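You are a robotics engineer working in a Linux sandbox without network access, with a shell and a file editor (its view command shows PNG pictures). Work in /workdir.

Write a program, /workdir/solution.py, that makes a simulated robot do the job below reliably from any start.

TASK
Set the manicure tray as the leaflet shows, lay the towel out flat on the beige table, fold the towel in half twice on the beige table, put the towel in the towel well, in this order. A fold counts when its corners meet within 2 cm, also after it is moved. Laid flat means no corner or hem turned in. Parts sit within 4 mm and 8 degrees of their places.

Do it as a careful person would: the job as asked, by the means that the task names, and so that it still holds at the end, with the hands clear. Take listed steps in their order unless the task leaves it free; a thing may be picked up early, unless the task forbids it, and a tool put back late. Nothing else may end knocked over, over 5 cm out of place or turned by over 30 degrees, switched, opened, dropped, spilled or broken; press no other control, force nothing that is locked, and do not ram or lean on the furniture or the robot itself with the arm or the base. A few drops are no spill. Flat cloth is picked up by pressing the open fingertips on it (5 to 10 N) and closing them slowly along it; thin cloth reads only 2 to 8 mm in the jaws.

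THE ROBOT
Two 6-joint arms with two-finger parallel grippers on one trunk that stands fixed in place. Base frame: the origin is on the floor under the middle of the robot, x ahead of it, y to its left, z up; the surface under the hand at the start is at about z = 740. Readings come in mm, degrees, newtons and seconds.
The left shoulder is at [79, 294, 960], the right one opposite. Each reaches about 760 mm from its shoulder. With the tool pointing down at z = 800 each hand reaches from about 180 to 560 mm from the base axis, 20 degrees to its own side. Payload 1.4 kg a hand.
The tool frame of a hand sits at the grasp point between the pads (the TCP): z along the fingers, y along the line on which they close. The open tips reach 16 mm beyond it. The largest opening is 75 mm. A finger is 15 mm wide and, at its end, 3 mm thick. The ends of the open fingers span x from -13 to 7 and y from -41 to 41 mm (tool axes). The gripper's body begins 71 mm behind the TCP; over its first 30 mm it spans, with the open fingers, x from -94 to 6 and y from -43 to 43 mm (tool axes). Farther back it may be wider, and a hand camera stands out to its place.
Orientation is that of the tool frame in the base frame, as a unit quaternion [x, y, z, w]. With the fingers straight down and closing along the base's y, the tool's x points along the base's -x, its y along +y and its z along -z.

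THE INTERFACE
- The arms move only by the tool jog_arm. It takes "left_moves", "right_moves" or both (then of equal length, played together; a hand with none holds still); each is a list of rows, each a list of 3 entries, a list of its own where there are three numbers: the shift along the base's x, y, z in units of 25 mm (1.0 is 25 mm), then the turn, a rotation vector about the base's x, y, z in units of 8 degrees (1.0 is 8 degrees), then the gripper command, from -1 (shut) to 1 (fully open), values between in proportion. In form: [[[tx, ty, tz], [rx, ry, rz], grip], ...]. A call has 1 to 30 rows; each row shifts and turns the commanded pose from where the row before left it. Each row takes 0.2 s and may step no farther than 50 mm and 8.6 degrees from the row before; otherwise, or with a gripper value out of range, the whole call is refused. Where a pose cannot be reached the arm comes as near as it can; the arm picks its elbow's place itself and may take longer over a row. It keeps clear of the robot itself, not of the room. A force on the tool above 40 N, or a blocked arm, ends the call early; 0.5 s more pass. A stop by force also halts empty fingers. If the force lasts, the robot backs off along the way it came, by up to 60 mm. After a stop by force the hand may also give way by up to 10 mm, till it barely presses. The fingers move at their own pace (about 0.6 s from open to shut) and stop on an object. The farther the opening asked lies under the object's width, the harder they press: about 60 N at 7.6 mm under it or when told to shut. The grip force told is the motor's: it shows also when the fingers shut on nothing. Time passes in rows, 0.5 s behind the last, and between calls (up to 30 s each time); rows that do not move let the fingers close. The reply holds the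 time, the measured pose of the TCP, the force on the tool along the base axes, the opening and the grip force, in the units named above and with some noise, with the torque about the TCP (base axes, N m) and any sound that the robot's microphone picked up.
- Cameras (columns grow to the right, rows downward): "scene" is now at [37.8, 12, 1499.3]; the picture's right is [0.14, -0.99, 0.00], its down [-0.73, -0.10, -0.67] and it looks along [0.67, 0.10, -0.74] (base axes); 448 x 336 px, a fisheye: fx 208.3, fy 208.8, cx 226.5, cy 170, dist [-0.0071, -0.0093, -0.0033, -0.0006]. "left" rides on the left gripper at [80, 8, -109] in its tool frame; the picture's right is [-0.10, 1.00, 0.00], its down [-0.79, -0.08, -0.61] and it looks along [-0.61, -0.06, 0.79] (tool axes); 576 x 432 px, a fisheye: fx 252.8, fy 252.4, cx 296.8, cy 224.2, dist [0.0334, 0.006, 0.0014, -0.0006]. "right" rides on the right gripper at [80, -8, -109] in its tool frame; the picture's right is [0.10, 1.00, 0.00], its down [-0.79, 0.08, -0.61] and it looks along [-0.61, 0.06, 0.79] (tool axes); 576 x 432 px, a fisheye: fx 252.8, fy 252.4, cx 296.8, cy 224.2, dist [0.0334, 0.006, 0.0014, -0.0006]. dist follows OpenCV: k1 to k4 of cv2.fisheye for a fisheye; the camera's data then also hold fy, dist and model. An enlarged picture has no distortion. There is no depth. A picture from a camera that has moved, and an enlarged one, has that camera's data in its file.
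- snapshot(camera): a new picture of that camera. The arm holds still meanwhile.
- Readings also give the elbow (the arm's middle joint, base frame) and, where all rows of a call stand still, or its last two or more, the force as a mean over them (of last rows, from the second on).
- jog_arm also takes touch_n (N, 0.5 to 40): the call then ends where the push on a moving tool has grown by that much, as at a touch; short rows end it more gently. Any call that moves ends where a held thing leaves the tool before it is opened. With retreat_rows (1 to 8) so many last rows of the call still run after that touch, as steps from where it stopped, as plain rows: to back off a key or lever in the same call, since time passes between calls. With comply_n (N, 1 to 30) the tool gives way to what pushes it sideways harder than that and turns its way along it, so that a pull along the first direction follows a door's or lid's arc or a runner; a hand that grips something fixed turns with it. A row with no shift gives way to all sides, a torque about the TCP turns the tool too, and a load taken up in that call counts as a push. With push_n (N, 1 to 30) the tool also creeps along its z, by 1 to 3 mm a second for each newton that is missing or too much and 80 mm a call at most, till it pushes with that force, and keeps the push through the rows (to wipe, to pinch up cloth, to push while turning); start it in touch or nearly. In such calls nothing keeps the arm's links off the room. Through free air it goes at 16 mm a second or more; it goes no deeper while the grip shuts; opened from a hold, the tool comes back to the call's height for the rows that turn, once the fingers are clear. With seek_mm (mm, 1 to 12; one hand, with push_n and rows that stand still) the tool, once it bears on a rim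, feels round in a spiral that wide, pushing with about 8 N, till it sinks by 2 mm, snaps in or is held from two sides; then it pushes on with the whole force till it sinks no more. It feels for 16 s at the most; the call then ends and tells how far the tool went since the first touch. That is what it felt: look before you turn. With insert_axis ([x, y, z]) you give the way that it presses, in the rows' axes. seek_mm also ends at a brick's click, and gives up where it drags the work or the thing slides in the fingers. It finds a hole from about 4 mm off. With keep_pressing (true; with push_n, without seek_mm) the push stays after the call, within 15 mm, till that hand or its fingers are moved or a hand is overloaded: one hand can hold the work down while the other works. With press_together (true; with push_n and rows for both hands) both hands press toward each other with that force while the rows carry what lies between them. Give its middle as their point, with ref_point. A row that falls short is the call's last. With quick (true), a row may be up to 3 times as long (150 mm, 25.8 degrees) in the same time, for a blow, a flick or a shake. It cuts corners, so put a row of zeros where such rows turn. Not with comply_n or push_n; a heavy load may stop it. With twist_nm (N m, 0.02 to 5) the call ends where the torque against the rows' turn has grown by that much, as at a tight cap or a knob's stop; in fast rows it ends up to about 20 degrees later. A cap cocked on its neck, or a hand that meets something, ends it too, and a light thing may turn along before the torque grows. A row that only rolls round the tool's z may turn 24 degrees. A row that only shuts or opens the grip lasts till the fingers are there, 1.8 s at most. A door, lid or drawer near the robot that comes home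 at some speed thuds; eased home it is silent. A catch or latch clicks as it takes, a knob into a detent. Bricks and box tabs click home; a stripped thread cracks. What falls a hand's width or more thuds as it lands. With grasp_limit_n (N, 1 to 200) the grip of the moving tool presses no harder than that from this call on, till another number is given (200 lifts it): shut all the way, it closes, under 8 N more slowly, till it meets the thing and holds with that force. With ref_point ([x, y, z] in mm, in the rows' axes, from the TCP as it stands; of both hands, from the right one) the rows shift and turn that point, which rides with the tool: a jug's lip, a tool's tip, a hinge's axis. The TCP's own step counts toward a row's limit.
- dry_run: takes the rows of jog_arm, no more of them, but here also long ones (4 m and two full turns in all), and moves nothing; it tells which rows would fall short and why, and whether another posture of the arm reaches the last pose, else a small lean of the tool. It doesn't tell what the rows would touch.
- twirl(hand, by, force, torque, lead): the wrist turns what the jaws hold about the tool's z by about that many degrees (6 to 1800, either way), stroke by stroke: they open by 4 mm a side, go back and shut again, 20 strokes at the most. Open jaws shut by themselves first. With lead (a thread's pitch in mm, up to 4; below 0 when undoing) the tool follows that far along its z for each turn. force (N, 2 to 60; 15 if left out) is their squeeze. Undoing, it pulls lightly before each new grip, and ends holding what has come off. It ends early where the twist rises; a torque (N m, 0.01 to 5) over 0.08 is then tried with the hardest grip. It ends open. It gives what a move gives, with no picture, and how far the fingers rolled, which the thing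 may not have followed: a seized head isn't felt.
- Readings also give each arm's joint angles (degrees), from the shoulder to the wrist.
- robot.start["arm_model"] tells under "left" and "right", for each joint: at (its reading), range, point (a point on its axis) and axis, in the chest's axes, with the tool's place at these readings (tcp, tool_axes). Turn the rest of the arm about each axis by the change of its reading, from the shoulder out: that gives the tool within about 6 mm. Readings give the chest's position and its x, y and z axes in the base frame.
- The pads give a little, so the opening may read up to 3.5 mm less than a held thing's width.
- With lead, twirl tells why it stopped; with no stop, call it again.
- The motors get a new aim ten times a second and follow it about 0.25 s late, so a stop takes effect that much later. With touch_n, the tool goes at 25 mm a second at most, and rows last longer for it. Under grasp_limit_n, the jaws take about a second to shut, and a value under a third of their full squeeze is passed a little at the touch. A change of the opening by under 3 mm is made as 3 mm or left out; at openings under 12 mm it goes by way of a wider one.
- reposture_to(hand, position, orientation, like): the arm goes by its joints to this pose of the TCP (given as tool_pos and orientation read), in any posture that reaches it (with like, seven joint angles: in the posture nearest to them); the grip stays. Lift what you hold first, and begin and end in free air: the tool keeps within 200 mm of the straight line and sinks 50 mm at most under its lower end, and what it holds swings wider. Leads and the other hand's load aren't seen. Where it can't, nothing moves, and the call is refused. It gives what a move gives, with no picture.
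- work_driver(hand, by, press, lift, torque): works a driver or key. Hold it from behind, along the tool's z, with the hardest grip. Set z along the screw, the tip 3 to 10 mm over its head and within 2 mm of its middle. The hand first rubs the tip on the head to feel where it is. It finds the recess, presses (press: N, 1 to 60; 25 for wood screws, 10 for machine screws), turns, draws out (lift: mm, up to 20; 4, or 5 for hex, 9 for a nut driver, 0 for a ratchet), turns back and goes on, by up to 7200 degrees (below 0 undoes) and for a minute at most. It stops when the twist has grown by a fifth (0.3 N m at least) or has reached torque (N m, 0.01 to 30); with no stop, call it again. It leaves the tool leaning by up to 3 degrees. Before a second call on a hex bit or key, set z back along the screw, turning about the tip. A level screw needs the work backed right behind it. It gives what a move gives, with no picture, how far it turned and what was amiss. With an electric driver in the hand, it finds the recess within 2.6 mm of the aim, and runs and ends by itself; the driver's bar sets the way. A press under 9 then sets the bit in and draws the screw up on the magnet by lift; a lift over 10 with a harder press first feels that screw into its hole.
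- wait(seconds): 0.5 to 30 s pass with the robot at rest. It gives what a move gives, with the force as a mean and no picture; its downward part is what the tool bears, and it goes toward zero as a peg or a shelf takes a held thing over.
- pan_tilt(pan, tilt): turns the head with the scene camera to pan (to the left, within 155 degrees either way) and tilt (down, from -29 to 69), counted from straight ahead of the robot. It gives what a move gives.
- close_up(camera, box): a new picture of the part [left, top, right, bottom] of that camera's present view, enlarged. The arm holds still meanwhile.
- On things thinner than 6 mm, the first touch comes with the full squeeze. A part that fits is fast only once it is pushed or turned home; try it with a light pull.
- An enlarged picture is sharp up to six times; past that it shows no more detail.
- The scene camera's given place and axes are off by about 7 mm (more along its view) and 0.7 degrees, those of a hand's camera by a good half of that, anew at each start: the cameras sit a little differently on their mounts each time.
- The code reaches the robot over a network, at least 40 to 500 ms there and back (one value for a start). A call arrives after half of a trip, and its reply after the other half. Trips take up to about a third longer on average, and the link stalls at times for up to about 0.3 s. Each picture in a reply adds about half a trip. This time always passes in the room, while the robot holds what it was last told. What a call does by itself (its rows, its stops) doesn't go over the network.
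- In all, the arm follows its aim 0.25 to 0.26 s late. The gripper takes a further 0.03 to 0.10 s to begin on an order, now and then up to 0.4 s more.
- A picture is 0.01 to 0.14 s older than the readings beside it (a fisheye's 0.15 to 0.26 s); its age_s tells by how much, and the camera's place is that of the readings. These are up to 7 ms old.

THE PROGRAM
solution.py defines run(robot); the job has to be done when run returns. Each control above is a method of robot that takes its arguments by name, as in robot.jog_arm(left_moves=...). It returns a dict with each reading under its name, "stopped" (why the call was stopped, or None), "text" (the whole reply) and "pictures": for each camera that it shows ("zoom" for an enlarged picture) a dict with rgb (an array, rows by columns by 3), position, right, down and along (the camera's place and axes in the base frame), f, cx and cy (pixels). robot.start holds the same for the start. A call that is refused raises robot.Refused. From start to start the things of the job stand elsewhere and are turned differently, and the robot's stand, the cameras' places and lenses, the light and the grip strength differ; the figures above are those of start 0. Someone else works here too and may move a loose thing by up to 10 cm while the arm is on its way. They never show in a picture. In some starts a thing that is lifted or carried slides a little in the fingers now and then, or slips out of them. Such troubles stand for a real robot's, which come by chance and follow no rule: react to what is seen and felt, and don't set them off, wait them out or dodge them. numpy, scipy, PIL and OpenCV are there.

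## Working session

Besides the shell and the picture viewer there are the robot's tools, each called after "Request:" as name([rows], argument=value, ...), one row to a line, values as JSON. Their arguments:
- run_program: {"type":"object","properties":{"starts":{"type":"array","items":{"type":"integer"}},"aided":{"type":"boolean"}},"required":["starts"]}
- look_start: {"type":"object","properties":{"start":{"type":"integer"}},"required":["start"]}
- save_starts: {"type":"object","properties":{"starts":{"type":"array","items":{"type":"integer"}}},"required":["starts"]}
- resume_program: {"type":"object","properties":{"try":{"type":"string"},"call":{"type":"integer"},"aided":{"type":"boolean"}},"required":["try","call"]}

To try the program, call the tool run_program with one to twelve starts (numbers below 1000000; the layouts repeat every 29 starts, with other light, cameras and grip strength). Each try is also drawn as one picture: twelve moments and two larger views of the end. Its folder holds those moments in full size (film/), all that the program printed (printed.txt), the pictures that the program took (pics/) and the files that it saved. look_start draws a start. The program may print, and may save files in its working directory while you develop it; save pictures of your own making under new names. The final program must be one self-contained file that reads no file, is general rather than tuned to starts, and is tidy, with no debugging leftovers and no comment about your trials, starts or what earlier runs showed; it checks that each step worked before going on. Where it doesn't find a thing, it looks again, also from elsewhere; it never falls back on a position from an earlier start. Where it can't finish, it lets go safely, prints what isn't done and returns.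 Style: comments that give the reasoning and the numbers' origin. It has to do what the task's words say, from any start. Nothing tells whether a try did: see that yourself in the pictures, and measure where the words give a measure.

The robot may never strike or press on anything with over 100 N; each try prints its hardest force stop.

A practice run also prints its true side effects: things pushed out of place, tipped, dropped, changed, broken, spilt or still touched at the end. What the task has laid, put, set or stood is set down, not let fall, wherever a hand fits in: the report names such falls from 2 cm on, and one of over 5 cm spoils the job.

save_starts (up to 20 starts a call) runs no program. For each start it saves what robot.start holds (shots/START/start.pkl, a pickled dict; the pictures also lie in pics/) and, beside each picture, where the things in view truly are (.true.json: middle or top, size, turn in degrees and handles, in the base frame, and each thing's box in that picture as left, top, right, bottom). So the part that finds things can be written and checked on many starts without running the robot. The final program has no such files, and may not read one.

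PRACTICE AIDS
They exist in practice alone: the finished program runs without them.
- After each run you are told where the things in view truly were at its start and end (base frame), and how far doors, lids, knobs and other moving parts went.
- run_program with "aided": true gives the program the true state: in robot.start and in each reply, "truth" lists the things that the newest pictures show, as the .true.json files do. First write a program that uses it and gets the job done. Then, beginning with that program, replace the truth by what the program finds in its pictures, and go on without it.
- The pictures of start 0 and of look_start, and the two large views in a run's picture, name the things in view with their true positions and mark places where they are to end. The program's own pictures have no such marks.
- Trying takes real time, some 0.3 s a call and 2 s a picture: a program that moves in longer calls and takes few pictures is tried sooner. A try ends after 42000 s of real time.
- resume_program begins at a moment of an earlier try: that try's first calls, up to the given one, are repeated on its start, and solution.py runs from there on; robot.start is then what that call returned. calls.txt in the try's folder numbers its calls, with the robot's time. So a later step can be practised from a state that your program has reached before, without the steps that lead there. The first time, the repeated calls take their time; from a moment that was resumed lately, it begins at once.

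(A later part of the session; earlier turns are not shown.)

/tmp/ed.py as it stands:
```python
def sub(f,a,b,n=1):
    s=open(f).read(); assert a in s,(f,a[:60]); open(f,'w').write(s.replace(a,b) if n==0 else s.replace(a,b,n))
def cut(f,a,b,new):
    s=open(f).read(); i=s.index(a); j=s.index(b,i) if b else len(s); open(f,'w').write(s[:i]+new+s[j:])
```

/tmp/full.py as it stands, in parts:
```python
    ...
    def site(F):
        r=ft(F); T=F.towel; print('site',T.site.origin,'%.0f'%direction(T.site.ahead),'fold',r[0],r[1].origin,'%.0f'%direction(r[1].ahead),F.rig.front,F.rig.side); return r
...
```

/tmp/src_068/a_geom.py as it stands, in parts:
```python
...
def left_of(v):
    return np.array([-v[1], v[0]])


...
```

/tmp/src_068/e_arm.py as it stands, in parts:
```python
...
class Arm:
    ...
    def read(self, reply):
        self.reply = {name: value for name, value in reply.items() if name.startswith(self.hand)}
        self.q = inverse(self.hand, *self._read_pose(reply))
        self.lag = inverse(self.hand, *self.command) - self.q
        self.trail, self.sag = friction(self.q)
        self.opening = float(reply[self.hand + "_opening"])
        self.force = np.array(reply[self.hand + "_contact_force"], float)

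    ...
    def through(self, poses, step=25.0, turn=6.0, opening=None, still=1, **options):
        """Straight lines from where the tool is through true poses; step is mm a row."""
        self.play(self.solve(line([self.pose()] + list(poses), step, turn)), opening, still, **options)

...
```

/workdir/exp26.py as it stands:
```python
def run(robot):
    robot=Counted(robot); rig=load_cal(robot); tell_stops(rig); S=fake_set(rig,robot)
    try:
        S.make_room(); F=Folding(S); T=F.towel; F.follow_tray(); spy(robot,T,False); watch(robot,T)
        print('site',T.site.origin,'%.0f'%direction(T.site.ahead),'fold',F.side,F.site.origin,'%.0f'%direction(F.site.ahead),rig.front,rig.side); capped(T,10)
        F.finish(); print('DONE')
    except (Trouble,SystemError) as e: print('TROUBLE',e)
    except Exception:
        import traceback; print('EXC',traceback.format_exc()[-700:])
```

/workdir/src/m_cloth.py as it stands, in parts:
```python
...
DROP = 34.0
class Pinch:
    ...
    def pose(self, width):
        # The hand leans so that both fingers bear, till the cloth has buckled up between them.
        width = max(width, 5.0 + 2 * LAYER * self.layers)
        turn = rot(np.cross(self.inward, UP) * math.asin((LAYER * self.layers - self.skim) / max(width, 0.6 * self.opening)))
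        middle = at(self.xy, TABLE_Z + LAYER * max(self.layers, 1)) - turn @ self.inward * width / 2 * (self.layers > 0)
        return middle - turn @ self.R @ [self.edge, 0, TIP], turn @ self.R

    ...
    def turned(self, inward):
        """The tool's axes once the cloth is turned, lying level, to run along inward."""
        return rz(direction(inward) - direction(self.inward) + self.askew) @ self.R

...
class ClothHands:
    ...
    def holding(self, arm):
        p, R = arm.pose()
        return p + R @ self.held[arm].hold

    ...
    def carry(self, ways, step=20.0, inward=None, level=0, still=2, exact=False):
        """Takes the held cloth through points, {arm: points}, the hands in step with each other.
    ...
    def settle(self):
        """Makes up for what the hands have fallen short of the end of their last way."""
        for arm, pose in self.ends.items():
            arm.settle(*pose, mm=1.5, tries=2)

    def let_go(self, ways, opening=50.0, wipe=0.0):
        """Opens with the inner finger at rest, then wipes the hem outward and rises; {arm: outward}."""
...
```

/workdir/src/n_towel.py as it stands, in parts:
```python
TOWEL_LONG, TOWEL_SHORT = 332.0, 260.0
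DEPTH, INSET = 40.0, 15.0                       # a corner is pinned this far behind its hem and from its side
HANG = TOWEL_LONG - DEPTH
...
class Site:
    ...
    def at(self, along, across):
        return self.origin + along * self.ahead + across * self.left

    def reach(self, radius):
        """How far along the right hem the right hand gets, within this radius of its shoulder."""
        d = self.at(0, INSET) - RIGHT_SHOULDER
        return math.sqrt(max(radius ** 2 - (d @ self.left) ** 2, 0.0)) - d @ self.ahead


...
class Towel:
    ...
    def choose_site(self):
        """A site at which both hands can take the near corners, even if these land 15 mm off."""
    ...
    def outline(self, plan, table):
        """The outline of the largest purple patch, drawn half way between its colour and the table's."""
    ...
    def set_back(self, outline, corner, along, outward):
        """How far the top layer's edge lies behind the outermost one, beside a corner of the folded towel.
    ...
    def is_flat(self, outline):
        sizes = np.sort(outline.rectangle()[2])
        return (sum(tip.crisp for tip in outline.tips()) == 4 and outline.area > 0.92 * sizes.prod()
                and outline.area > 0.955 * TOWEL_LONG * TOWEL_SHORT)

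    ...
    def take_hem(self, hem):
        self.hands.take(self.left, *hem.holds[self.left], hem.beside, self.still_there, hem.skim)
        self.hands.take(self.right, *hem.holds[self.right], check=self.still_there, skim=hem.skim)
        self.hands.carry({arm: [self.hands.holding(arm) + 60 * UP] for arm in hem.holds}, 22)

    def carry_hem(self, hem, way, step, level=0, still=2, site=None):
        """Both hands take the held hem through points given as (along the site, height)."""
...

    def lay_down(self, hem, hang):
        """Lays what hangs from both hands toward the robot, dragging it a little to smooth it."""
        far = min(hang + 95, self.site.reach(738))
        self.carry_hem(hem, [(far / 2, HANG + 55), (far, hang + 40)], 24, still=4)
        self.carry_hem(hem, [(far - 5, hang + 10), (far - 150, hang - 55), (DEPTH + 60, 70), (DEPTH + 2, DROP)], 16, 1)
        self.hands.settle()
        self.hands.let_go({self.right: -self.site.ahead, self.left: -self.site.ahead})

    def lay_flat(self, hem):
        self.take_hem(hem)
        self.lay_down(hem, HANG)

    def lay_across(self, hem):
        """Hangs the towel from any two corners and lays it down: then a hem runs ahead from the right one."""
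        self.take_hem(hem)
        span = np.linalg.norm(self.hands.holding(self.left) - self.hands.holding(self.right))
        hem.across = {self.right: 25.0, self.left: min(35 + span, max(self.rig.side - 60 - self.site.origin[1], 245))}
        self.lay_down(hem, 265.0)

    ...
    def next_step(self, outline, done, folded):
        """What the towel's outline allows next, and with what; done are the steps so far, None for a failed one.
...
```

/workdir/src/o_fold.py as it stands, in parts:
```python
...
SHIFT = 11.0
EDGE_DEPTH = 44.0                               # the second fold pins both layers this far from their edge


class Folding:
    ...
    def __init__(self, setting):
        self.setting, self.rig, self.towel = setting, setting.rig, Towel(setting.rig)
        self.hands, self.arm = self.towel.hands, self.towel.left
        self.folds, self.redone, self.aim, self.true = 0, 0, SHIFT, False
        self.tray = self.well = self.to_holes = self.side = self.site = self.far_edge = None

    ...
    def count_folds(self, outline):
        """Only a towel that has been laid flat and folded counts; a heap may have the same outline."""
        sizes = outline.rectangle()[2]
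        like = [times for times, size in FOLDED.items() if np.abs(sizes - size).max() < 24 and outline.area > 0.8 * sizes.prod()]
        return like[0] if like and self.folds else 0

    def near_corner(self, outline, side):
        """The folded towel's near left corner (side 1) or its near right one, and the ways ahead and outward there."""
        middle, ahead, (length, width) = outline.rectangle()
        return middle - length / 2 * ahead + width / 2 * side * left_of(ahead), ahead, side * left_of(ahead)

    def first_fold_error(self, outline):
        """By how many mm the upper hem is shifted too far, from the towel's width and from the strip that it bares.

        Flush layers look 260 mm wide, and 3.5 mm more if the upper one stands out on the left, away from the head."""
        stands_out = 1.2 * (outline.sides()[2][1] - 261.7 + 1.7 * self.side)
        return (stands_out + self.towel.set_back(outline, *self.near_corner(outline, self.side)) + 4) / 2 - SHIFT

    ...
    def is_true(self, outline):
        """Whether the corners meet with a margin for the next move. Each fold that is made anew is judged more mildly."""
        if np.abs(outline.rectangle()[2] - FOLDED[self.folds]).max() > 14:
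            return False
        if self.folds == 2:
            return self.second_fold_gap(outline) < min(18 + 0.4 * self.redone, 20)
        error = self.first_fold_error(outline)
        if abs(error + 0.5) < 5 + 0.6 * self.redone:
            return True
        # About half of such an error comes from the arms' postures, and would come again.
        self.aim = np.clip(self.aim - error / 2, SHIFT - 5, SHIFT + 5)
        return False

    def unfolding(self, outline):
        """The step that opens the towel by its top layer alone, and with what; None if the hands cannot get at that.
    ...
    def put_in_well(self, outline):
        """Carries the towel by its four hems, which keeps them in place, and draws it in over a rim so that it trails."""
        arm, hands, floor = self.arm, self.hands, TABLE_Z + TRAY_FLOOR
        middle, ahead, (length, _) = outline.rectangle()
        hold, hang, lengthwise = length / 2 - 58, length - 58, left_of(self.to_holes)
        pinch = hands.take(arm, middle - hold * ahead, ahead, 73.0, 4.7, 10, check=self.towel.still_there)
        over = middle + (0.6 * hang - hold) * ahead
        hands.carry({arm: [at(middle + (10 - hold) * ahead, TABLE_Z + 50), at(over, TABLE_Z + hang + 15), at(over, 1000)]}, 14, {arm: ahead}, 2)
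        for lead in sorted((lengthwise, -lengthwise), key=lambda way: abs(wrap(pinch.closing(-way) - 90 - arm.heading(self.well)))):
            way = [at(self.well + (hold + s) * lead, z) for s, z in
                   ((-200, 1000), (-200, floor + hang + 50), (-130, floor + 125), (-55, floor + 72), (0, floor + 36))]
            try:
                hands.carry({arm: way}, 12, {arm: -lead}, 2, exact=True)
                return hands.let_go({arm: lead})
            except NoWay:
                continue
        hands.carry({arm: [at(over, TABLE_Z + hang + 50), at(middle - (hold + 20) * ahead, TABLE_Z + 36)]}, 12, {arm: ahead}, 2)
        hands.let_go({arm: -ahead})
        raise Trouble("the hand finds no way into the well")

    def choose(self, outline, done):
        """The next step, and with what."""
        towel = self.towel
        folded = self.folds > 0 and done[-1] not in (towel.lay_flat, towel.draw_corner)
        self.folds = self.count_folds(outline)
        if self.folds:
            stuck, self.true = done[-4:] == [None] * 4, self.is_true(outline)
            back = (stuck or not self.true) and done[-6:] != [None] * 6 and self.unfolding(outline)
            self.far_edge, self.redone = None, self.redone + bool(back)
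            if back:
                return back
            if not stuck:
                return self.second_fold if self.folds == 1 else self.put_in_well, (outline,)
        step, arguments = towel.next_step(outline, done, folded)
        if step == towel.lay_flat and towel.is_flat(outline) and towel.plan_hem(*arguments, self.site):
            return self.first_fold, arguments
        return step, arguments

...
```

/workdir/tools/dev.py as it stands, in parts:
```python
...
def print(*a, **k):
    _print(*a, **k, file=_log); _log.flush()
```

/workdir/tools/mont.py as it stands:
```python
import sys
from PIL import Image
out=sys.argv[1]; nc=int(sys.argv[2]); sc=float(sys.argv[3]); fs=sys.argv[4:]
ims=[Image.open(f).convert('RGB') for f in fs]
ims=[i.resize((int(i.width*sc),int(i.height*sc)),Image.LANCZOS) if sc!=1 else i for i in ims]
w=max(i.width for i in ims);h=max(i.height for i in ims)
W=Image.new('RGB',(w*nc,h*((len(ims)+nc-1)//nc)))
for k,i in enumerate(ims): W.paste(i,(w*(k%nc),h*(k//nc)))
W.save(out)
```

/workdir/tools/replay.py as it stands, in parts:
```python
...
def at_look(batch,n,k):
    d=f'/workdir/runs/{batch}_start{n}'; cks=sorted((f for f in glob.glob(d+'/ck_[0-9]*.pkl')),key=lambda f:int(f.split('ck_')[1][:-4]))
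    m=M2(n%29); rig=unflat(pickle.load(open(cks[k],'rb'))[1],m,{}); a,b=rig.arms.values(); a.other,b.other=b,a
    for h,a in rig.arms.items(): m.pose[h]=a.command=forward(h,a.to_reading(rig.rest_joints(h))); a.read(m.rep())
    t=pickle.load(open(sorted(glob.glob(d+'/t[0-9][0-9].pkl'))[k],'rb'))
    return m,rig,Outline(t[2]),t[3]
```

```bash
cd /workdir && ls runs/070_start27 | head -50; cat runs/070_start27/log.txt | cut -c1-220 | head -50; python tools/mont.py v/m.png 4 1.0 runs/070_start27/t0[1-8].png
```

```text
calls.txt
ck_110.pkl
ck_126.pkl
ck_142.pkl
ck_178.pkl
ck_197.pkl
ck_213.pkl
ck_249.pkl
ck_270.pkl
ck_304.pkl
ck_343.pkl
ck_363.pkl
ck_400.pkl
ck_55.pkl
ck_72.pkl
film
film.png
log.txt
pics
printed.txt
solution.py
t01.pkl
t01.png
t02.pkl
t02.png
t03.pkl
t03.png
t04.pkl
t04.png
t05.pkl
t05.png
t06.pkl
t06.png
t07.pkl
t07.png
t08.pkl
t08.png
t09.pkl
t09.png
t10.pkl
t10.png
t11.pkl
t11.png
t12.pkl
t12.png
t13.pkl
t13.png
t14.pkl
t14.png
  room 41 20 [472.9  95.  168.4]
  push left 16.19469605350161 [ 0.  0. -1.] 0.4869729506295685
  room 27 18.982110800852922 [471.8  81.  168.3]
  push left 17.415796225330578 [ 0.6 -0.4 -0.7] 0.9252420973311616
  room 7 -0.31543984619909793 [465.4  61.7 168. ]
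VARIANT C
site [270. 272.] -10 fold -1 [280. 256.] 0 250.0 582.0
None call 55 t 68 [[610, 365, 745], [535, 300, 743], [386, 184, 761], [548, 356, 743]] open 0.3 top 814.0 sides [ 98 190 236  62] area 273 rect [298. 134.]
 pinch left [529.3 324.9] L 2 op 58.0 cost 0 yaw 55 tilt 0 -> 3.8
shift call 72 t 99 [[607, 367, 747], [541, 296, 743], [309, 304, 744], [410, 537, 743]] open 0.66 top 784.0 sides [ 96 232 254 260] area 568 rect [276. 258.]
 pinch left [440.7 505.8] L 1 op 54.0 cost 19 yaw 81 tilt 30 -> 5.3
 pinch right [354.1 302.6] L 1 op 54.0 cost 31 yaw 76 tilt 44 -> 3.8
  let ['r miss [5, 0, 3] slant 1 yaw -0', 'l miss [-1, -2, -3] slant 0 yaw -0'] [[316, 279], [356, 510]] [[585, 484, 743], [544, 232, 744], [317, 279, 777], [343, 530, 772]]
lay_flat call 110 t 178 [[585, 483, 743], [543, 232, 744], [319, 276, 757], [354, 530, 755]] open 0.77 top 765.0 sides [255 228 256 235] area 663 rect [259. 280.]
 pinch left [530.9 373.8] L 1.5 op 54.0 cost 0 yaw -99 tilt 0 -> 4.2
smooth call 126 t 205 [[694, 459, 744], [646, 217, 744], [428, 264, 761], [467, 513, 756]] open 0.75 top 766.0 sides [246 223 252 233] area 650 rect [259. 277.]
 pinch left [468.5 388.7] L 1.5 op 54.0 cost 0 yaw 79 tilt 0 -> 6.8
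smooth call 142 t 236 [[590, 488, 743], [576, 236, 744], [394, 259, 765], [413, 499, 761]] open 0.75 top 780.0 sides [252 185 241 177] area 645 rect [259. 269.]
 pinch left [379.6 486.2] L 1 op 54.0 cost 13 yaw -257 tilt 30 -> 4.6
 pinch right [368.6 269.6] L 1 op 54.0 cost 29 yaw 70 tilt 44 -> 6.5
  let ['r miss [1, 7, 4] slant 2 yaw 0', 'l miss [-2, -10, -5] slant 2 yaw -1'] [[315, 284], [352, 502]] [[469, 482, 743], [419, 254, 743], [345, 260, 750], [391, 513, 749]]
lay_flat call 178 t 310 [[469, 481, 743], [419, 253, 743], [344, 264, 752], [393, 517, 753]] open 0.62 top 761.0 sides [233  75 257  84] area 541 rect [215. 278.]
 pinch left [458.1 368.6] L 1.5 op 54.0 cost 0 yaw -97 tilt 0 -> 6.8
smooth call 197 t 345 [[571, 436, 743], [540, 248, 743], [469, 238, 752], [508, 489, 753]] open 0.61 top 767.0 sides [190  72 253  82] area 537 rect [230. 270.]
 pinch left [454.  374.3] L 1.5 op 54.0 cost 0 yaw 80 tilt 0 -> 8.7
smooth call 213 t 375 [[596, 446, 743], [509, 251, 743], [386, 260, 753], [436, 494, 752]] open 0.71 top 765.0 sides [214 123 239 167] area 601 rect [252. 258.]
 pinch left [390.  486.4] L 1 op 54.0 cost 22 yaw -263 tilt 30 -> 8.4
 pinch right [345.1 283.7] L 1 op 54.0 cost 23 yaw 65 tilt 44 -> 7.6
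turn_over call 249 t 457 [[467, 466, 743], [477, 220, 767], [490, 230, 758], [538, 467, 757]] open 0.41 top 772.0 sides [247  18 242  72] area 353 rect [152. 263.]
 pinch left [540.6 240.5] L 0 op 46.0 cost 4 yaw -260 tilt 0 -> 7.6
draw_corner call 270 t 504 [[539, 321, 743], [390, 278, 743], [470, 326, 743], [632, 384, 746]] open 0.47 top 785.0 sides [154  93 172 112] area 390 rect [207. 280.]
 pinch left [604.4 378.1] L 0 op 46.0 cost 35 yaw -34 tilt 44 -> 4.9
 pinch right [343.1 309.5] L 0 op 46.0 cost 38 yaw 66 tilt 49 -> 6.8
lay_across call 304 t 583 [[483, 294, 743], [389, 232, 768], [422, 366, 743], [374, 557, 745]] open 0.46 top 789.0 sides [115 140 196 285] area 389 rect [195. 314.]
 pinch left [437.9 314. ] L 0 op 46.0 cost 40 yaw 86 tilt 20 -> 3.4
 pinch right [329.1 323.4] L 0 op 46.0 cost 65 yaw 56 tilt 49 -> 0.0
 pinch right [314.2 308.7] L 0 op 53.0 cost 60 yaw 56 tilt 49 -> 0.0
 pinch right [299.2 294. ] L 0 op 60.0 cost 54 yaw 56 tilt 44 -> 0.0
Towel: the right hand got no cloth
turn_over call 343 t 677 [[485, 292, 743], [373, 242, 743], [419, 365, 743], [384, 555, 745]] open 0.47 top 785.0 sides [122 132 192 282] area 399 rect [204. 301.]
 pinch left [457.2 307.2] L 0 op 46.0 cost 4 yaw -245 tilt 0 -> 4.2
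draw_corner call 363 t 720 [[299, 289, 743], [521, 293, 772], [616, 349, 754], [578, 433, 791]] open 0.3 top 800.0 sides [223 111  99 317] area 259 rect [358. 152.]
 pinch left [593.7 324. ] L 1 op 54.0 cost 43 yaw -45 tilt 49 -> 2.3
 pinch right [325.9 311.8] L 0 op 46.0 cost 35 yaw 84 tilt 49 -> 4.2
lay_across call 400 t 801 [[317, 217, 759], [347, 378, 774], [334, 506, 743], [305, 460, 743]] open 0.29 top 805.0 sides [164 132  54 243] area 257 rect [139. 301.]
TROUBLE cap
```

View /workdir/v/m.png

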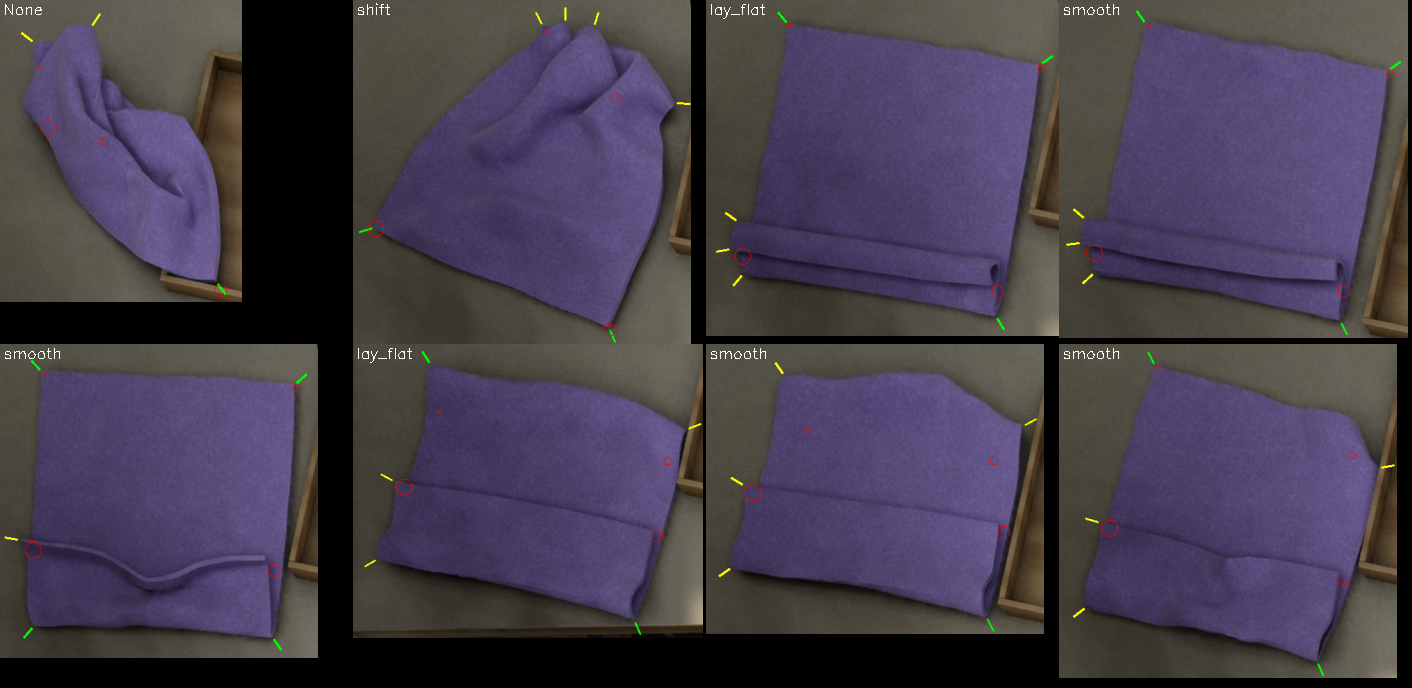

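```bash
cd /workdir && cat tools/replay.py; cat /tmp/t64.py; cat tools/build.py; sed -n 1,287p src/e_arm.py | grep -n "def \|^class " 
```

```text
# rig and outline of a recorded look, on an ideal robot
__name__='x'
exec(open('/workdir/tools/plan_test.py').read())
_dev=open('/workdir/tools/dev.py').read(); exec(_dev[:_dev.index('_log = open')])
import glob
def at_look(batch,n,k):
    d=f'/workdir/runs/{batch}_start{n}'; cks=sorted((f for f in glob.glob(d+'/ck_[0-9]*.pkl')),key=lambda f:int(f.split('ck_')[1][:-4]))
    m=M2(n%29); rig=unflat(pickle.load(open(cks[k],'rb'))[1],m,{}); a,b=rig.arms.values(); a.other,b.other=b,a
    for h,a in rig.arms.items(): m.pose[h]=a.command=forward(h,a.to_reading(rig.rest_joints(h))); a.read(m.rep())
    t=pickle.load(open(sorted(glob.glob(d+'/t[0-9][0-9].pkl'))[k],'rb'))
    return m,rig,Outline(t[2]),t[3]
exec(open('/workdir/tools/replay.py').read())
for n,k,names in ((172,2,['shift','lay_flat']),(173,10,['turn_over','lay_flat']),(173,11,['turn_over','lay_flat','smooth']),(173,12,['turn_over','lay_flat','smooth','smooth']),(173,15,['lay_flat','smooth','lay_flat','smooth','smooth']),(173,0,[]),(172,0,[])):
    m,rig,o,c=at_look('069',n,k); T=Towel(rig); T.site=T.choose_site()
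    s,a=T.next_step(o,[getattr(T,x) for x in names],False); print(n,k,s.__name__,a[1] if len(a)>1 else a[0].holds.values() if hasattr(a[0],'holds') else '')
import sys,glob,zlib,base64
# build.py experiment.py [checkpoint.pkl]
s=''.join(open(f).read() for f in sorted(glob.glob('/workdir/src/[a-y]_*.py')))+open('/workdir/tools/dev.py').read()
s+='\nSTATE=%r\n'%(base64.b64encode(zlib.compress(open(sys.argv[2],'rb').read())) if len(sys.argv)>2 else None)
s+=open(sys.argv[1]).read()
compile(s,'solution.py','exec')
open('/workdir/solution.py','w').write(s)
import symtable,builtins
top=symtable.symtable(s,'s','exec'); names={x.get_name() for x in top.get_symbols() if x.is_assigned() or x.is_imported() or x.is_namespace()}|set(dir(builtins))
def walk(t):
    for x in t.get_symbols():
        if x.is_global() and x.is_referenced() and x.get_name() not in names: print('UNDEFINED',x.get_name(),'in',t.get_name())
    for c in t.get_children(): walk(c)
walk(top)
3:class Trouble(Exception):
7:class NoWay(Trouble):
11:def between(a, b, t):
16:def pose_gap(a, b):
21:def line(poses, step, turn=6.0):
31:def grip_for(opening):
35:def friction(q):
57:def corrected_joints(q, lean, fix):
66:def footing(hand, fix):
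72:def drive(plans, **options):
101:def allowed(ways):
113:def jog_rows(pose, steps):
121:class Arm:
124:    def __init__(self, robot, hand):
136:    def set_fix(self, fix):
139:    def _read_pose(self, reply):
143:    def read(self, reply):
151:    def resume(self, reply):
163:    def lean(self):
167:    def joints(self):
170:    def forward(self, q):
174:    def inverse(self, p, axes):
177:    def pose(self):
180:    def heading(self, p):
183:    def camera_in_tool(self, fix=None):
187:    def to_reading(self, q_true, lean=0.0):
190:    def margin(self, q):
194:    def commands(self, joints, start=None):
204:    def play(self, joints, opening=None, still=1, **options):
209:    def solve(self, poses):
215:    def through(self, poses, step=25.0, turn=6.0, opening=None, still=1, **options):
219:    def curve(self, corners, step=35.0, start=None):
229:    def swing(self, corners, opening=None, step=35.0):
232:    def settle(self, p, R, mm=0.8, tries=5):
248:    def pressing(self, force):
256:    def jaws(self, opening, rows=2, **options):
263:    def _placed(self, pic):
270:    def look(self):
274:    def look_closely(self, view, points, border=12):
280:def box_around(view, points, border, least):
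```

```bash
cd /workdir && python tools/build.py exp26.py; cat > /tmp/t70.py <<'E'
exec(open('/workdir/tools/replay.py').read())
for b,n,k in (('070',27,1),('069',172,1)):
  for d in (0,40,70,100):
    m,rig,o,c=at_look(b,n,k); T=Towel(rig); T.site=T.choose_site(); T.still_there=lambda:None
    T.hands.pinch=lambda a,p:(a.through([p.pose(5.0)]),5.0)[1]
    s,a=T.next_step(o,[T.shift],False); hem=a[0]
    H=T.hands; carry=H.carry
    def c2(w,*a,**k):
        try: carry(w,*a,**k)
        except NoWay: raise
        except Trouble as e: pass
    H.carry=c2
    T.take_hem(hem); hang=HANG
    far = min(hang + 95, T.site.reach(738))
    try:
        T.carry_hem(hem, [(far / 2, HANG + 55), (far, hang + 40)], 24, still=4)
        T.carry_hem(hem, [(far - 5, hang + 10), (far - 150, hang - 55), (DEPTH + 60-d, 70), (DEPTH + 2-d, DROP)], 16, 1)
    except Trouble as e: print(n,d,e); continue
    print(n,s.__name__,'far %.0f'%far,d,[(arm.hand,H.holding(arm).round(),(H.holding(arm)[:2]-T.site.at(DEPTH+2-d,hem.across[arm])).round(),round(math.degrees(math.acos(min(1,arm.pose()[1][2]@H.held[arm].turned(T.site.ahead)[2]))))) for arm in hem.holds])
E
python /tmp/t70.py
```

```text
UNDEFINED load_cal in run
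UNDEFINED tell_stops in run
UNDEFINED fake_set in run
UNDEFINED spy in run
UNDEFINED watch in run
UNDEFINED capped in run
27 lay_flat far 301 0 [('right', array([314., 286., 793.]), array([-0.,  7.]), 2), ('left', array([355., 510., 778.]), array([-0.,  0.]), 1)]
27 lay_flat far 301 40 [('right', array([274., 293., 792.]), array([-1.,  6.]), 2), ('left', array([315., 517., 776.]), array([-1.,  0.]), 10)]
27 lay_flat far 301 70 [('right', array([240., 287., 756.]), array([-5., -5.]), 1), ('left', array([285., 522., 776.]), array([-1., -0.]), 10)]
27 lay_flat far 301 100 [('right', array([211., 292., 756.]), array([-4., -5.]), 1), ('left', array([251., 524., 768.]), array([-5., -4.]), 9)]
172 lay_flat far 266 0 [('right', array([313., 289., 792.]), array([-1.,  6.]), 2), ('left', array([333., 517., 778.]), array([-0.,  1.]), 1)]
172 lay_flat far 266 40 [('right', array([272., 292., 791.]), array([-1.,  6.]), 2), ('left', array([293., 520., 777.]), array([-0.,  0.]), 1)]
172 lay_flat far 266 70 [('right', array([239., 284., 757.]), array([-4., -5.]), 1), ('left', array([259., 519., 768.]), array([-5., -3.]), 1)]
172 lay_flat far 266 100 [('right', array([204., 288., 758.]), array([-9., -4.]), 9), ('left', array([229., 522., 769.]), array([-4., -3.]), 9)]
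```

```bash
cd /workdir && cut -c1-200 runs/070_start4/log.txt | grep -v "^  let" | sed -n 8,48p; python tools/mont.py v/m.png 4 1.0 runs/070_start4/t0[3-9].png runs/070_start4/t10.png
```

```text
 pinch right [333.6 183.1] L 1 op 54.0 cost 20 yaw 57 tilt 30 -> 4.0
turn_over call 69 t 125 [[307, 436, 745], [332, 183, 743], [474, 191, 749], [474, 427, 748]] open 0.72 top 765.0 sides [254 142 236 167] area 632 rect [258. 258.]
 pinch left [348.8 425. ] L 1 op 54.0 cost 13 yaw 83 tilt 30 -> 5.2
 pinch right [371.8 200.8] L 1 op 54.0 cost 49 yaw -247 tilt 30 -> 3.6
lay_flat call 102 t 199 [[248, 453, 744], [240, 201, 743], [572, 183, 743], [582, 441, 746]] open 1.0 top 751.0 sides [252 332 258 334] area 881 rect [343. 263.]
 pinch left [286.3 438.1] L 1 op 54.0 cost 13 yaw 87 tilt 30 -> 3.6
 pinch right [279.2 208.4] L 1 op 54.0 cost 34 yaw 87 tilt 30 -> 5.2
first_fold call 141 t 284 [[331, 497, 750], [313, 247, 744], [322, 228, 743], [326, 485, 743]] open 0.52 top 760.0 sides [250  21 257  14] area 463 rect [177. 283.]
   GAPS [251. 269.  13.  21. 238. 257.] [[-5, 269], [-10, 19], [0, 0], [-10, 257]] [750 744 743 743]
 pinch left [369.8 487.2] L 2 op 59.0 cost 36 yaw -253 tilt 44 -> 6.0
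 pinch right [357.4 267.5] L 2 op 59.0 cost 44 yaw 57 tilt 38 -> 6.4
lay_flat call 179 t 371 [[237, 434, 745], [256, 187, 750], [289, 177, 747], [347, 238, 742]] open 0.47 top 772.0 sides [247  34  84 224] area 420 rect [178. 264.]
 pinch left [282.4 420.4] L 2 op 59.0 cost 22 yaw -65 tilt 10 -> 0.0
 pinch left [289.4 421. ] L 2 op 66.0 cost 29 yaw 65 tilt 30 -> 1.6
 pinch left [296.3 421.6] L 2 op 73.0 cost 28 yaw 65 tilt 30 -> 2.4
 pinch right [300.9 201.2] L 2 op 59.0 cost 30 yaw 65 tilt 30 -> 8.4
 pinch right [307.9 201.8] L 2 op 66.0 cost 33 yaw 65 tilt 30 -> 8.4
Towel: the right hand cannot get at the cloth
lay_flat call 228 t 474 [[241, 430, 743], [258, 184, 766], [283, 176, 759], [348, 241, 742]] open 0.46 top 776.0 sides [247  27  93 216] area 413 rect [175. 265.]
 pinch left [275.3 423.4] L 2 op 59.0 cost 22 yaw -64 tilt 10 -> 0.0
  STOP the arm stopped: row 5 (row 5: the arm would meet the robot's body; short by 6.0 mm and 1.0 degrees) [('left', [28.0, 8.0, 69.0, -99.0, 20.0, 34.0], {'wall': (29, 131), 'sill': (43, 226), 'body
Towel: the arm stopped: row 5 (row 5: the arm would meet the robot's body; short by 6.0 mm and 1.0 degrees)
lay_flat call 253 t 521 [[226, 432, 743], [257, 184, 765], [282, 177, 758], [348, 241, 742]] open 0.48 top 775.0 sides [251  26  93 226] area 425 rect [178. 261.]
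 pinch left [271.4 420.9] L 2 op 59.0 cost 21 yaw -63 tilt 10 -> 0.0
 pinch left [278.4 421.8] L 2 op 66.0 cost 32 yaw -63 tilt 0 -> 4.0
 pinch right [299.2 202.6] L 2 op 59.0 cost 28 yaw 67 tilt 30 -> 7.6
 pinch right [306.2 203.5] L 2 op 66.0 cost 34 yaw 67 tilt 20 -> 8.4
Towel: the right hand cannot get at the cloth
lay_flat call 298 t 626 [[240, 437, 745], [240, 195, 747], [260, 185, 751], [346, 242, 743]] open 0.46 top 764.0 sides [242  22 103 221] area 417 rect [178. 262.]
 pinch left [284.4 426.5] L 2 op 59.0 cost 21 yaw -70 tilt 10 -> 5.6
 pinch right [285.7 206.5] L 2 op 59.0 cost 18 yaw 70 tilt 30 -> 7.6
 pinch right [292.7 206.6] L 2 op 66.0 cost 20 yaw 70 tilt 30 -> 7.2
 pinch right [299.7 206.6] L 2 op 73.0 cost 29 yaw 60 tilt 30 -> 3.6
lay_flat call 354 t 749 [[241, 452, 747], [221, 201, 743], [557, 168, 743], [571, 426, 744]] open 1.0 top 749.0 sides [251 337 258 330] area 872 rect [341. 267.]
 pinch left [279.3 432.5] L 1 op 54.0 cost 13 yaw 78 tilt 30 -> 4.0
 pinch right [247.8 219.8] L 0 op 46.0 cost 13 yaw 90 tilt 30 -> 4.8
turn_over call 388 t 830 [[502, 451, 753], [461, 200, 750], [301, 186, 743], [300, 445, 743]] open 0.77 top 767.0 sides [255 160 259 202] area 675 rect [272. 276.]
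 pinch left [339.9 431.9] L 1 op 54.0 cost 25 yaw -70 tilt 10 -> 3.6
 pinch right [341.6 218.8] L 1 op 54.0 cost 41 yaw 63 tilt 38 -> 4.0
lay_flat call 424 t 906 [[574, 450, 748], [567, 193, 743], [232, 205, 743], [239, 457, 743]] open 1.0 top 749.0 sides [257 335 252 335] area 879 rect [343. 262.]
 pinch left [278.9 443.1] L 1 op 54.0 cost 14 yaw 89 tilt 30 -> 3.6
```

View /workdir/v/m.png

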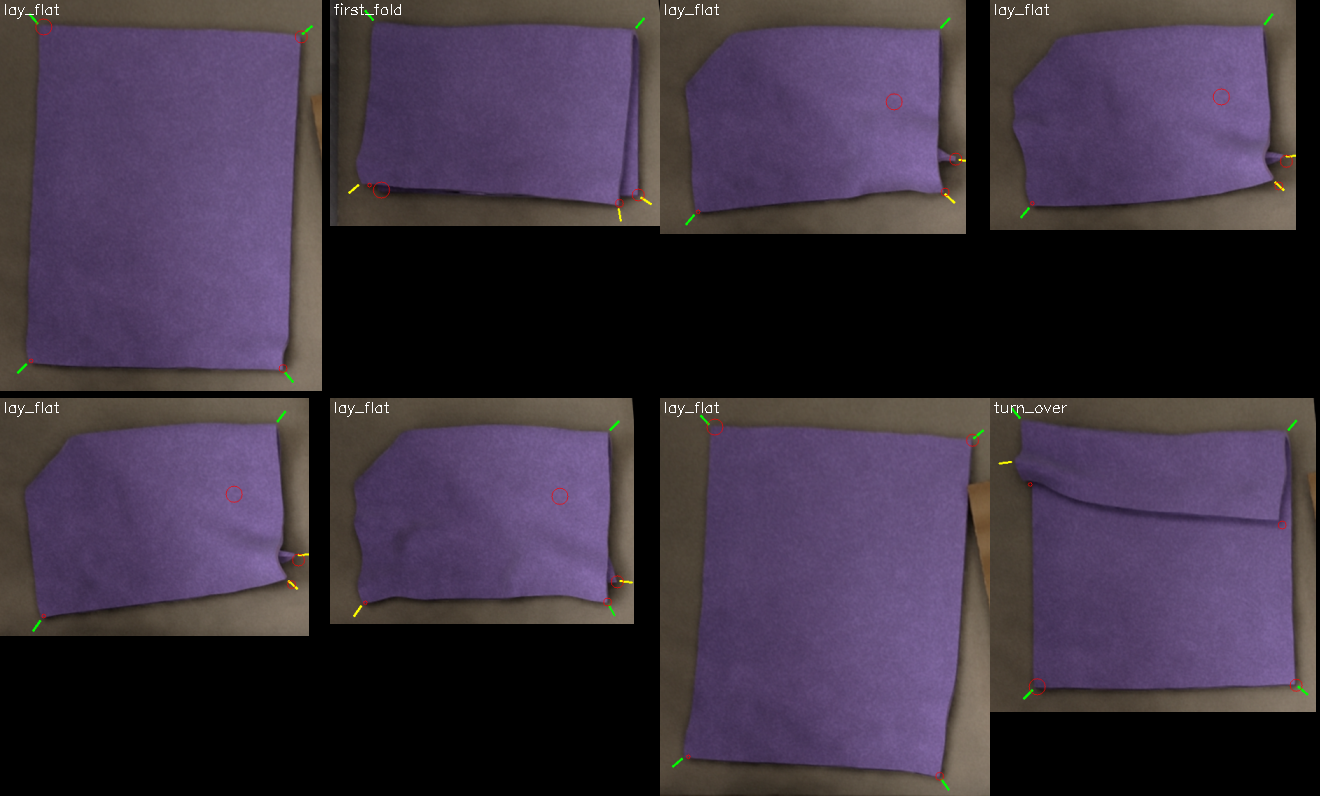

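```bash
cd /workdir && cp -r src /tmp/src_071 && cat > /tmp/e71.py <<'E'
exec(open('/tmp/ed.py').read())
f='src/n_towel.py'
cut(f,'    def lay_down(self, hem, hang):','    def lay_flat(self','''    def lay_down(self, hem, hang, overrun=110.0):
        """Lays what hangs from both hands toward the robot, dragging it a little to smooth it.

        If the right hand cannot begin far enough out, they end up to overrun mm nearer, or a pleat would stay."""
        far = min(hang + 95, self.site.reach(738))
        end = DEPTH + 2 - np.clip(hang + 63 - far, 0, overrun)
        self.carry_hem(hem, [(far / 2, HANG + 55), (far, hang + 40)], 24, still=4)
        self.carry_hem(hem, [(far - 5, hang + 10), (far - 150, hang - 55), (end + 58, 70), (end, DROP)], 16, 1)
        self.hands.settle()
        self.hands.let_go({self.right: -self.site.ahead, self.left: -self.site.ahead})

''')
sub(f,'self.lay_down(hem, 265.0)','self.lay_down(hem, 265.0, 0.0)')
sub(f,'''                and outline.area > 0.955 * TOWEL_LONG * TOWEL_SHORT)''','''                and outline.area > 0.955 * TOWEL_LONG * TOWEL_SHORT and outline.points[:, 0].min() > self.rig.front + 5)''')
f='src/o_fold.py'
sub(f,"self.folds, self.redone, self.aim, self.true = 0, 0, SHIFT, False","self.folds, self.redone, self.aim, self.true, self.opened = 0, 0, SHIFT, False, False")
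sub(f,'''        return (stands_out + self.towel.set_back(outline, *self.near_corner(outline, self.side)) + 4) / 2 - SHIFT''','''        return (stands_out + self.towel.set_back(outline, *self.near_corner(outline, self.side)) + 2) / 2 - SHIFT''')
sub(f,"if abs(error + 0.5) < 5 + 0.6 * self.redone:","if abs(error) < 5.8 + 0.6 * self.redone:")
sub(f,"hold, hang, lengthwise = length / 2 - 58, length - 58, left_of(self.to_holes)","hold, hang, lengthwise = length / 2 - PILE_DEPTH, length - PILE_DEPTH, left_of(self.to_holes)")
sub(f,"ahead, 73.0, 4.7, 10, check","ahead, PILE_DEPTH + 15, 4.7, 10, check")
sub(f,"EDGE_DEPTH = 44.0                               # the second fold pins both layers this far from their edge","EDGE_DEPTH = 44.0                               # the second fold pins both layers this far from their edge\nPILE_DEPTH = 52.0                               # four layers need this much to buckle up between the fingers")
cut(f,"        folded = self.folds > 0 and done[-1]","        if step == towel.lay_flat",'''        opening = self.folds > 0 and done[-1] in (towel.lay_flat, towel.draw_corner)
        folded, self.folds = self.folds > 0 and not opening, self.count_folds(outline)
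        # A towel that still looks folded after it was opened has a corner caught underneath.
        self.opened = self.folds > 0 and (opening or self.opened)
        if self.folds:
            stuck, self.true = self.opened or done[-4:] == [None] * 4, not self.opened and self.is_true(outline)
            back = (stuck or not self.true) and done[-6:] != [None] * 6 and self.unfolding(outline)
            self.far_edge, self.redone = None, self.redone + bool(back)
            if back:
                return back
            if not stuck:
                return self.second_fold if self.folds == 1 else self.put_in_well, (outline,)
        step, arguments = towel.next_step(outline, done, folded or self.opened)
''')
E
python /tmp/e71.py; cat exp34.py; grep -n "STOP\|put_in_well" runs/070_start15/log.txt | cut -c1-420; grep -A3 -B3 "put_in_well call" runs/070_start15/log.txt | cut -c1-250
```

```text
def variant(F,kind):
    def put_in_well(outline):
        self=F; arm, hands, floor = self.arm, self.hands, TABLE_Z + TRAY_FLOOR
        middle, ahead, (length, _) = outline.rectangle()
        D=46 if kind=='C' else 58
        hold, hang, lengthwise = length / 2 - D, length - D, left_of(self.to_holes)
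        pinch = hands.take(arm, middle - hold * ahead, ahead, D+15., 4.7, 10, check=self.towel.still_there)
        over = middle + (0.6 * hang - hold) * ahead
        hands.carry({arm: [at(middle + (10 - hold) * ahead, TABLE_Z + 50), at(over, TABLE_Z + hang + 15), at(over, 1000)]}, 14, {arm: ahead}, 2)
        for lead in sorted((lengthwise, -lengthwise), key=lambda way: abs(wrap(pinch.closing(-way) - 90 - arm.heading(self.well)))):
            way = [at(self.well + (hold + s) * lead, z) for s, z in
                   ((-200, 1000), (-200, floor + hang + 50), (-130, floor + 125), (-55, floor + 72), (0, floor + (22 if kind=='B' else 36)))]
            try:
                hands.carry({arm: way}, 12, {arm: -lead}, 2, exact=True)
                if kind=='B':
                    p,R=arm.pose(); w0=arm.opening; ws=np.arange(w0+1,46,3.5)
                    drive({arm:(arm.commands(arm.solve([(p+at(lead,0)*(w-w0)/2,R) for w in ws])),[grip_for(w) for w in ws])})
                return hands.let_go({arm: lead},60. if kind=='B' else 50.)
            except NoWay:
                continue
        raise SystemError('no way')
    F.put_in_well=put_in_well
def run(robot):
    robot=Counted(robot); rig=load_cal(robot); tell_stops(rig); S=fake_set(rig,robot)
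    try:
        S.make_room(); F=Folding(S); T=F.towel; F.follow_tray(); spy(robot,T,False); watch(robot,T)
        kind='BC'[int(rig.tray[0]*7)%2]; variant(F,kind); print('VARIANT',kind)
        print('site',T.site.origin,'%.0f'%direction(T.site.ahead),'fold',F.side,F.site.origin,'%.0f'%direction(F.site.ahead),rig.front,rig.side); capped(T,14)
        F.finish(); print('DONE')
    except (Trouble,SystemError) as e: print('TROUBLE',e)
    except Exception:
        import traceback; print('EXC',traceback.format_exc()[-700:])
46:  STOP the arm stopped: stopped in row 14 (left hand): the force on the tool passed its limit at 40 N (the readings are from after the stop); the commanded p [('left', [3.0, 12.0, 68.0, -99.0, -1.0, -94.0], {'wall': (38, 223)}), ('right', [-1.0, -45.0, 5.0, -35.0, -1.0, -0.0], {})]
49:put_in_well call 346 t 745 [[308, 417, 749], [308, 417, 759], [302, 403, 764], [305, 409, 743]] open 0.27 top 776.0 sides [10 16 22 10] area 239 rect [177. 144.]
51:  STOP the arm stopped: stopped in row 15 (left hand): the force on the tool passed its limit at 44 N (the readings are from after the stop); the commanded p [('left', [5.0, 11.0, 70.0, -98.0, -3.0, -99.0], {'wall': (32, 223)}), ('right', [-1.0, -45.0, 5.0, -35.0, -0.0, -0.0], {})]
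54:put_in_well call 363 t 771 [[301, 420, 749], [300, 419, 759], [290, 402, 764], [299, 410, 743]] open 0.27 top 775.0 sides [10 20 24 11] area 239 rect [177. 144.]
58:put_in_well call 381 t 819 [[325, -92, 754], [324, -111, 758], [343, -118, 766], [332, -94, 749]] open 0.28 top 779.0 sides [19 22 31  9] area 230 rect [137. 187.]
  STOP the arm stopped: stopped in row 14 (left hand): the force on the tool passed its limit at 40 N (the readings are from after the stop); the commanded p [('left', [3.0, 12.0, 68.0, -99.0, -1.0, -94.0], {'wall': (38, 223)}), ('right', [-1.0, -45.
Towel: the arm stopped: stopped in row 14 (left hand): the force on the tool passed its limit at 40 N (the readings are from after the stop); the commanded pose is now the measured one
  let ['l miss [0, -1, 1] slant 0 yaw 0'] [[322, 352]] [[301, 415, 753], [303, 411, 768], [302, 400, 772], [298, 404, 747]]
put_in_well call 346 t 745 [[308, 417, 749], [308, 417, 759], [302, 403, 764], [305, 409, 743]] open 0.27 top 776.0 sides [10 16 22 10] area 239 rect [177. 144.]
   GAPS [ 0. 16.  9. 16.  9.  7.] [[2, 8], [2, 8], [-3, -6], [0, 0]] [749 759 764 743]
  STOP the arm stopped: stopped in row 15 (left hand): the force on the tool passed its limit at 44 N (the readings are from after the stop); the commanded p [('left', [5.0, 11.0, 70.0, -98.0, -3.0, -99.0], {'wall': (32, 223)}), ('right', [-1.0, -45.
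Towel: the arm stopped: stopped in row 15 (left hand): the force on the tool passed its limit at 44 N (the readings are from after the stop); the commanded pose is now the measured one
  let ['l miss [0, -1, 1] slant 0 yaw 0'] [[316, 355]] [[293, 415, 756], [296, 413, 769], [291, 397, 774], [295, 406, 749]]
put_in_well call 363 t 771 [[301, 420, 749], [300, 419, 759], [290, 402, 764], [299, 410, 743]] open 0.27 top 775.0 sides [10 20 24 11] area 239 rect [177. 144.]
   GAPS [ 1. 22. 10. 20.  9. 13.] [[1, 10], [0, 9], [-9, -9], [0, 0]] [749 759 764 743]
 pinch left [337.7 354.1] L 4.7 op 61.0 cost 0 yaw -95 tilt 0 -> 14.1
  let ['l miss [-1, 6, 0] slant 9 yaw -1'] [[391, -75]] [[347, -91, 769], [348, -95, 776], [359, -56, 827], [350, -93, 765]]
put_in_well call 381 t 819 [[325, -92, 754], [324, -111, 758], [343, -118, 766], [332, -94, 749]] open 0.28 top 779.0 sides [19 22 31  9] area 230 rect [137. 187.]
   GAPS [19. 32.  8. 21. 18. 26.] [[-7, 2], [-5, -17], [15, -21], [0, 0]] [754 758 766 749]
DONE
```

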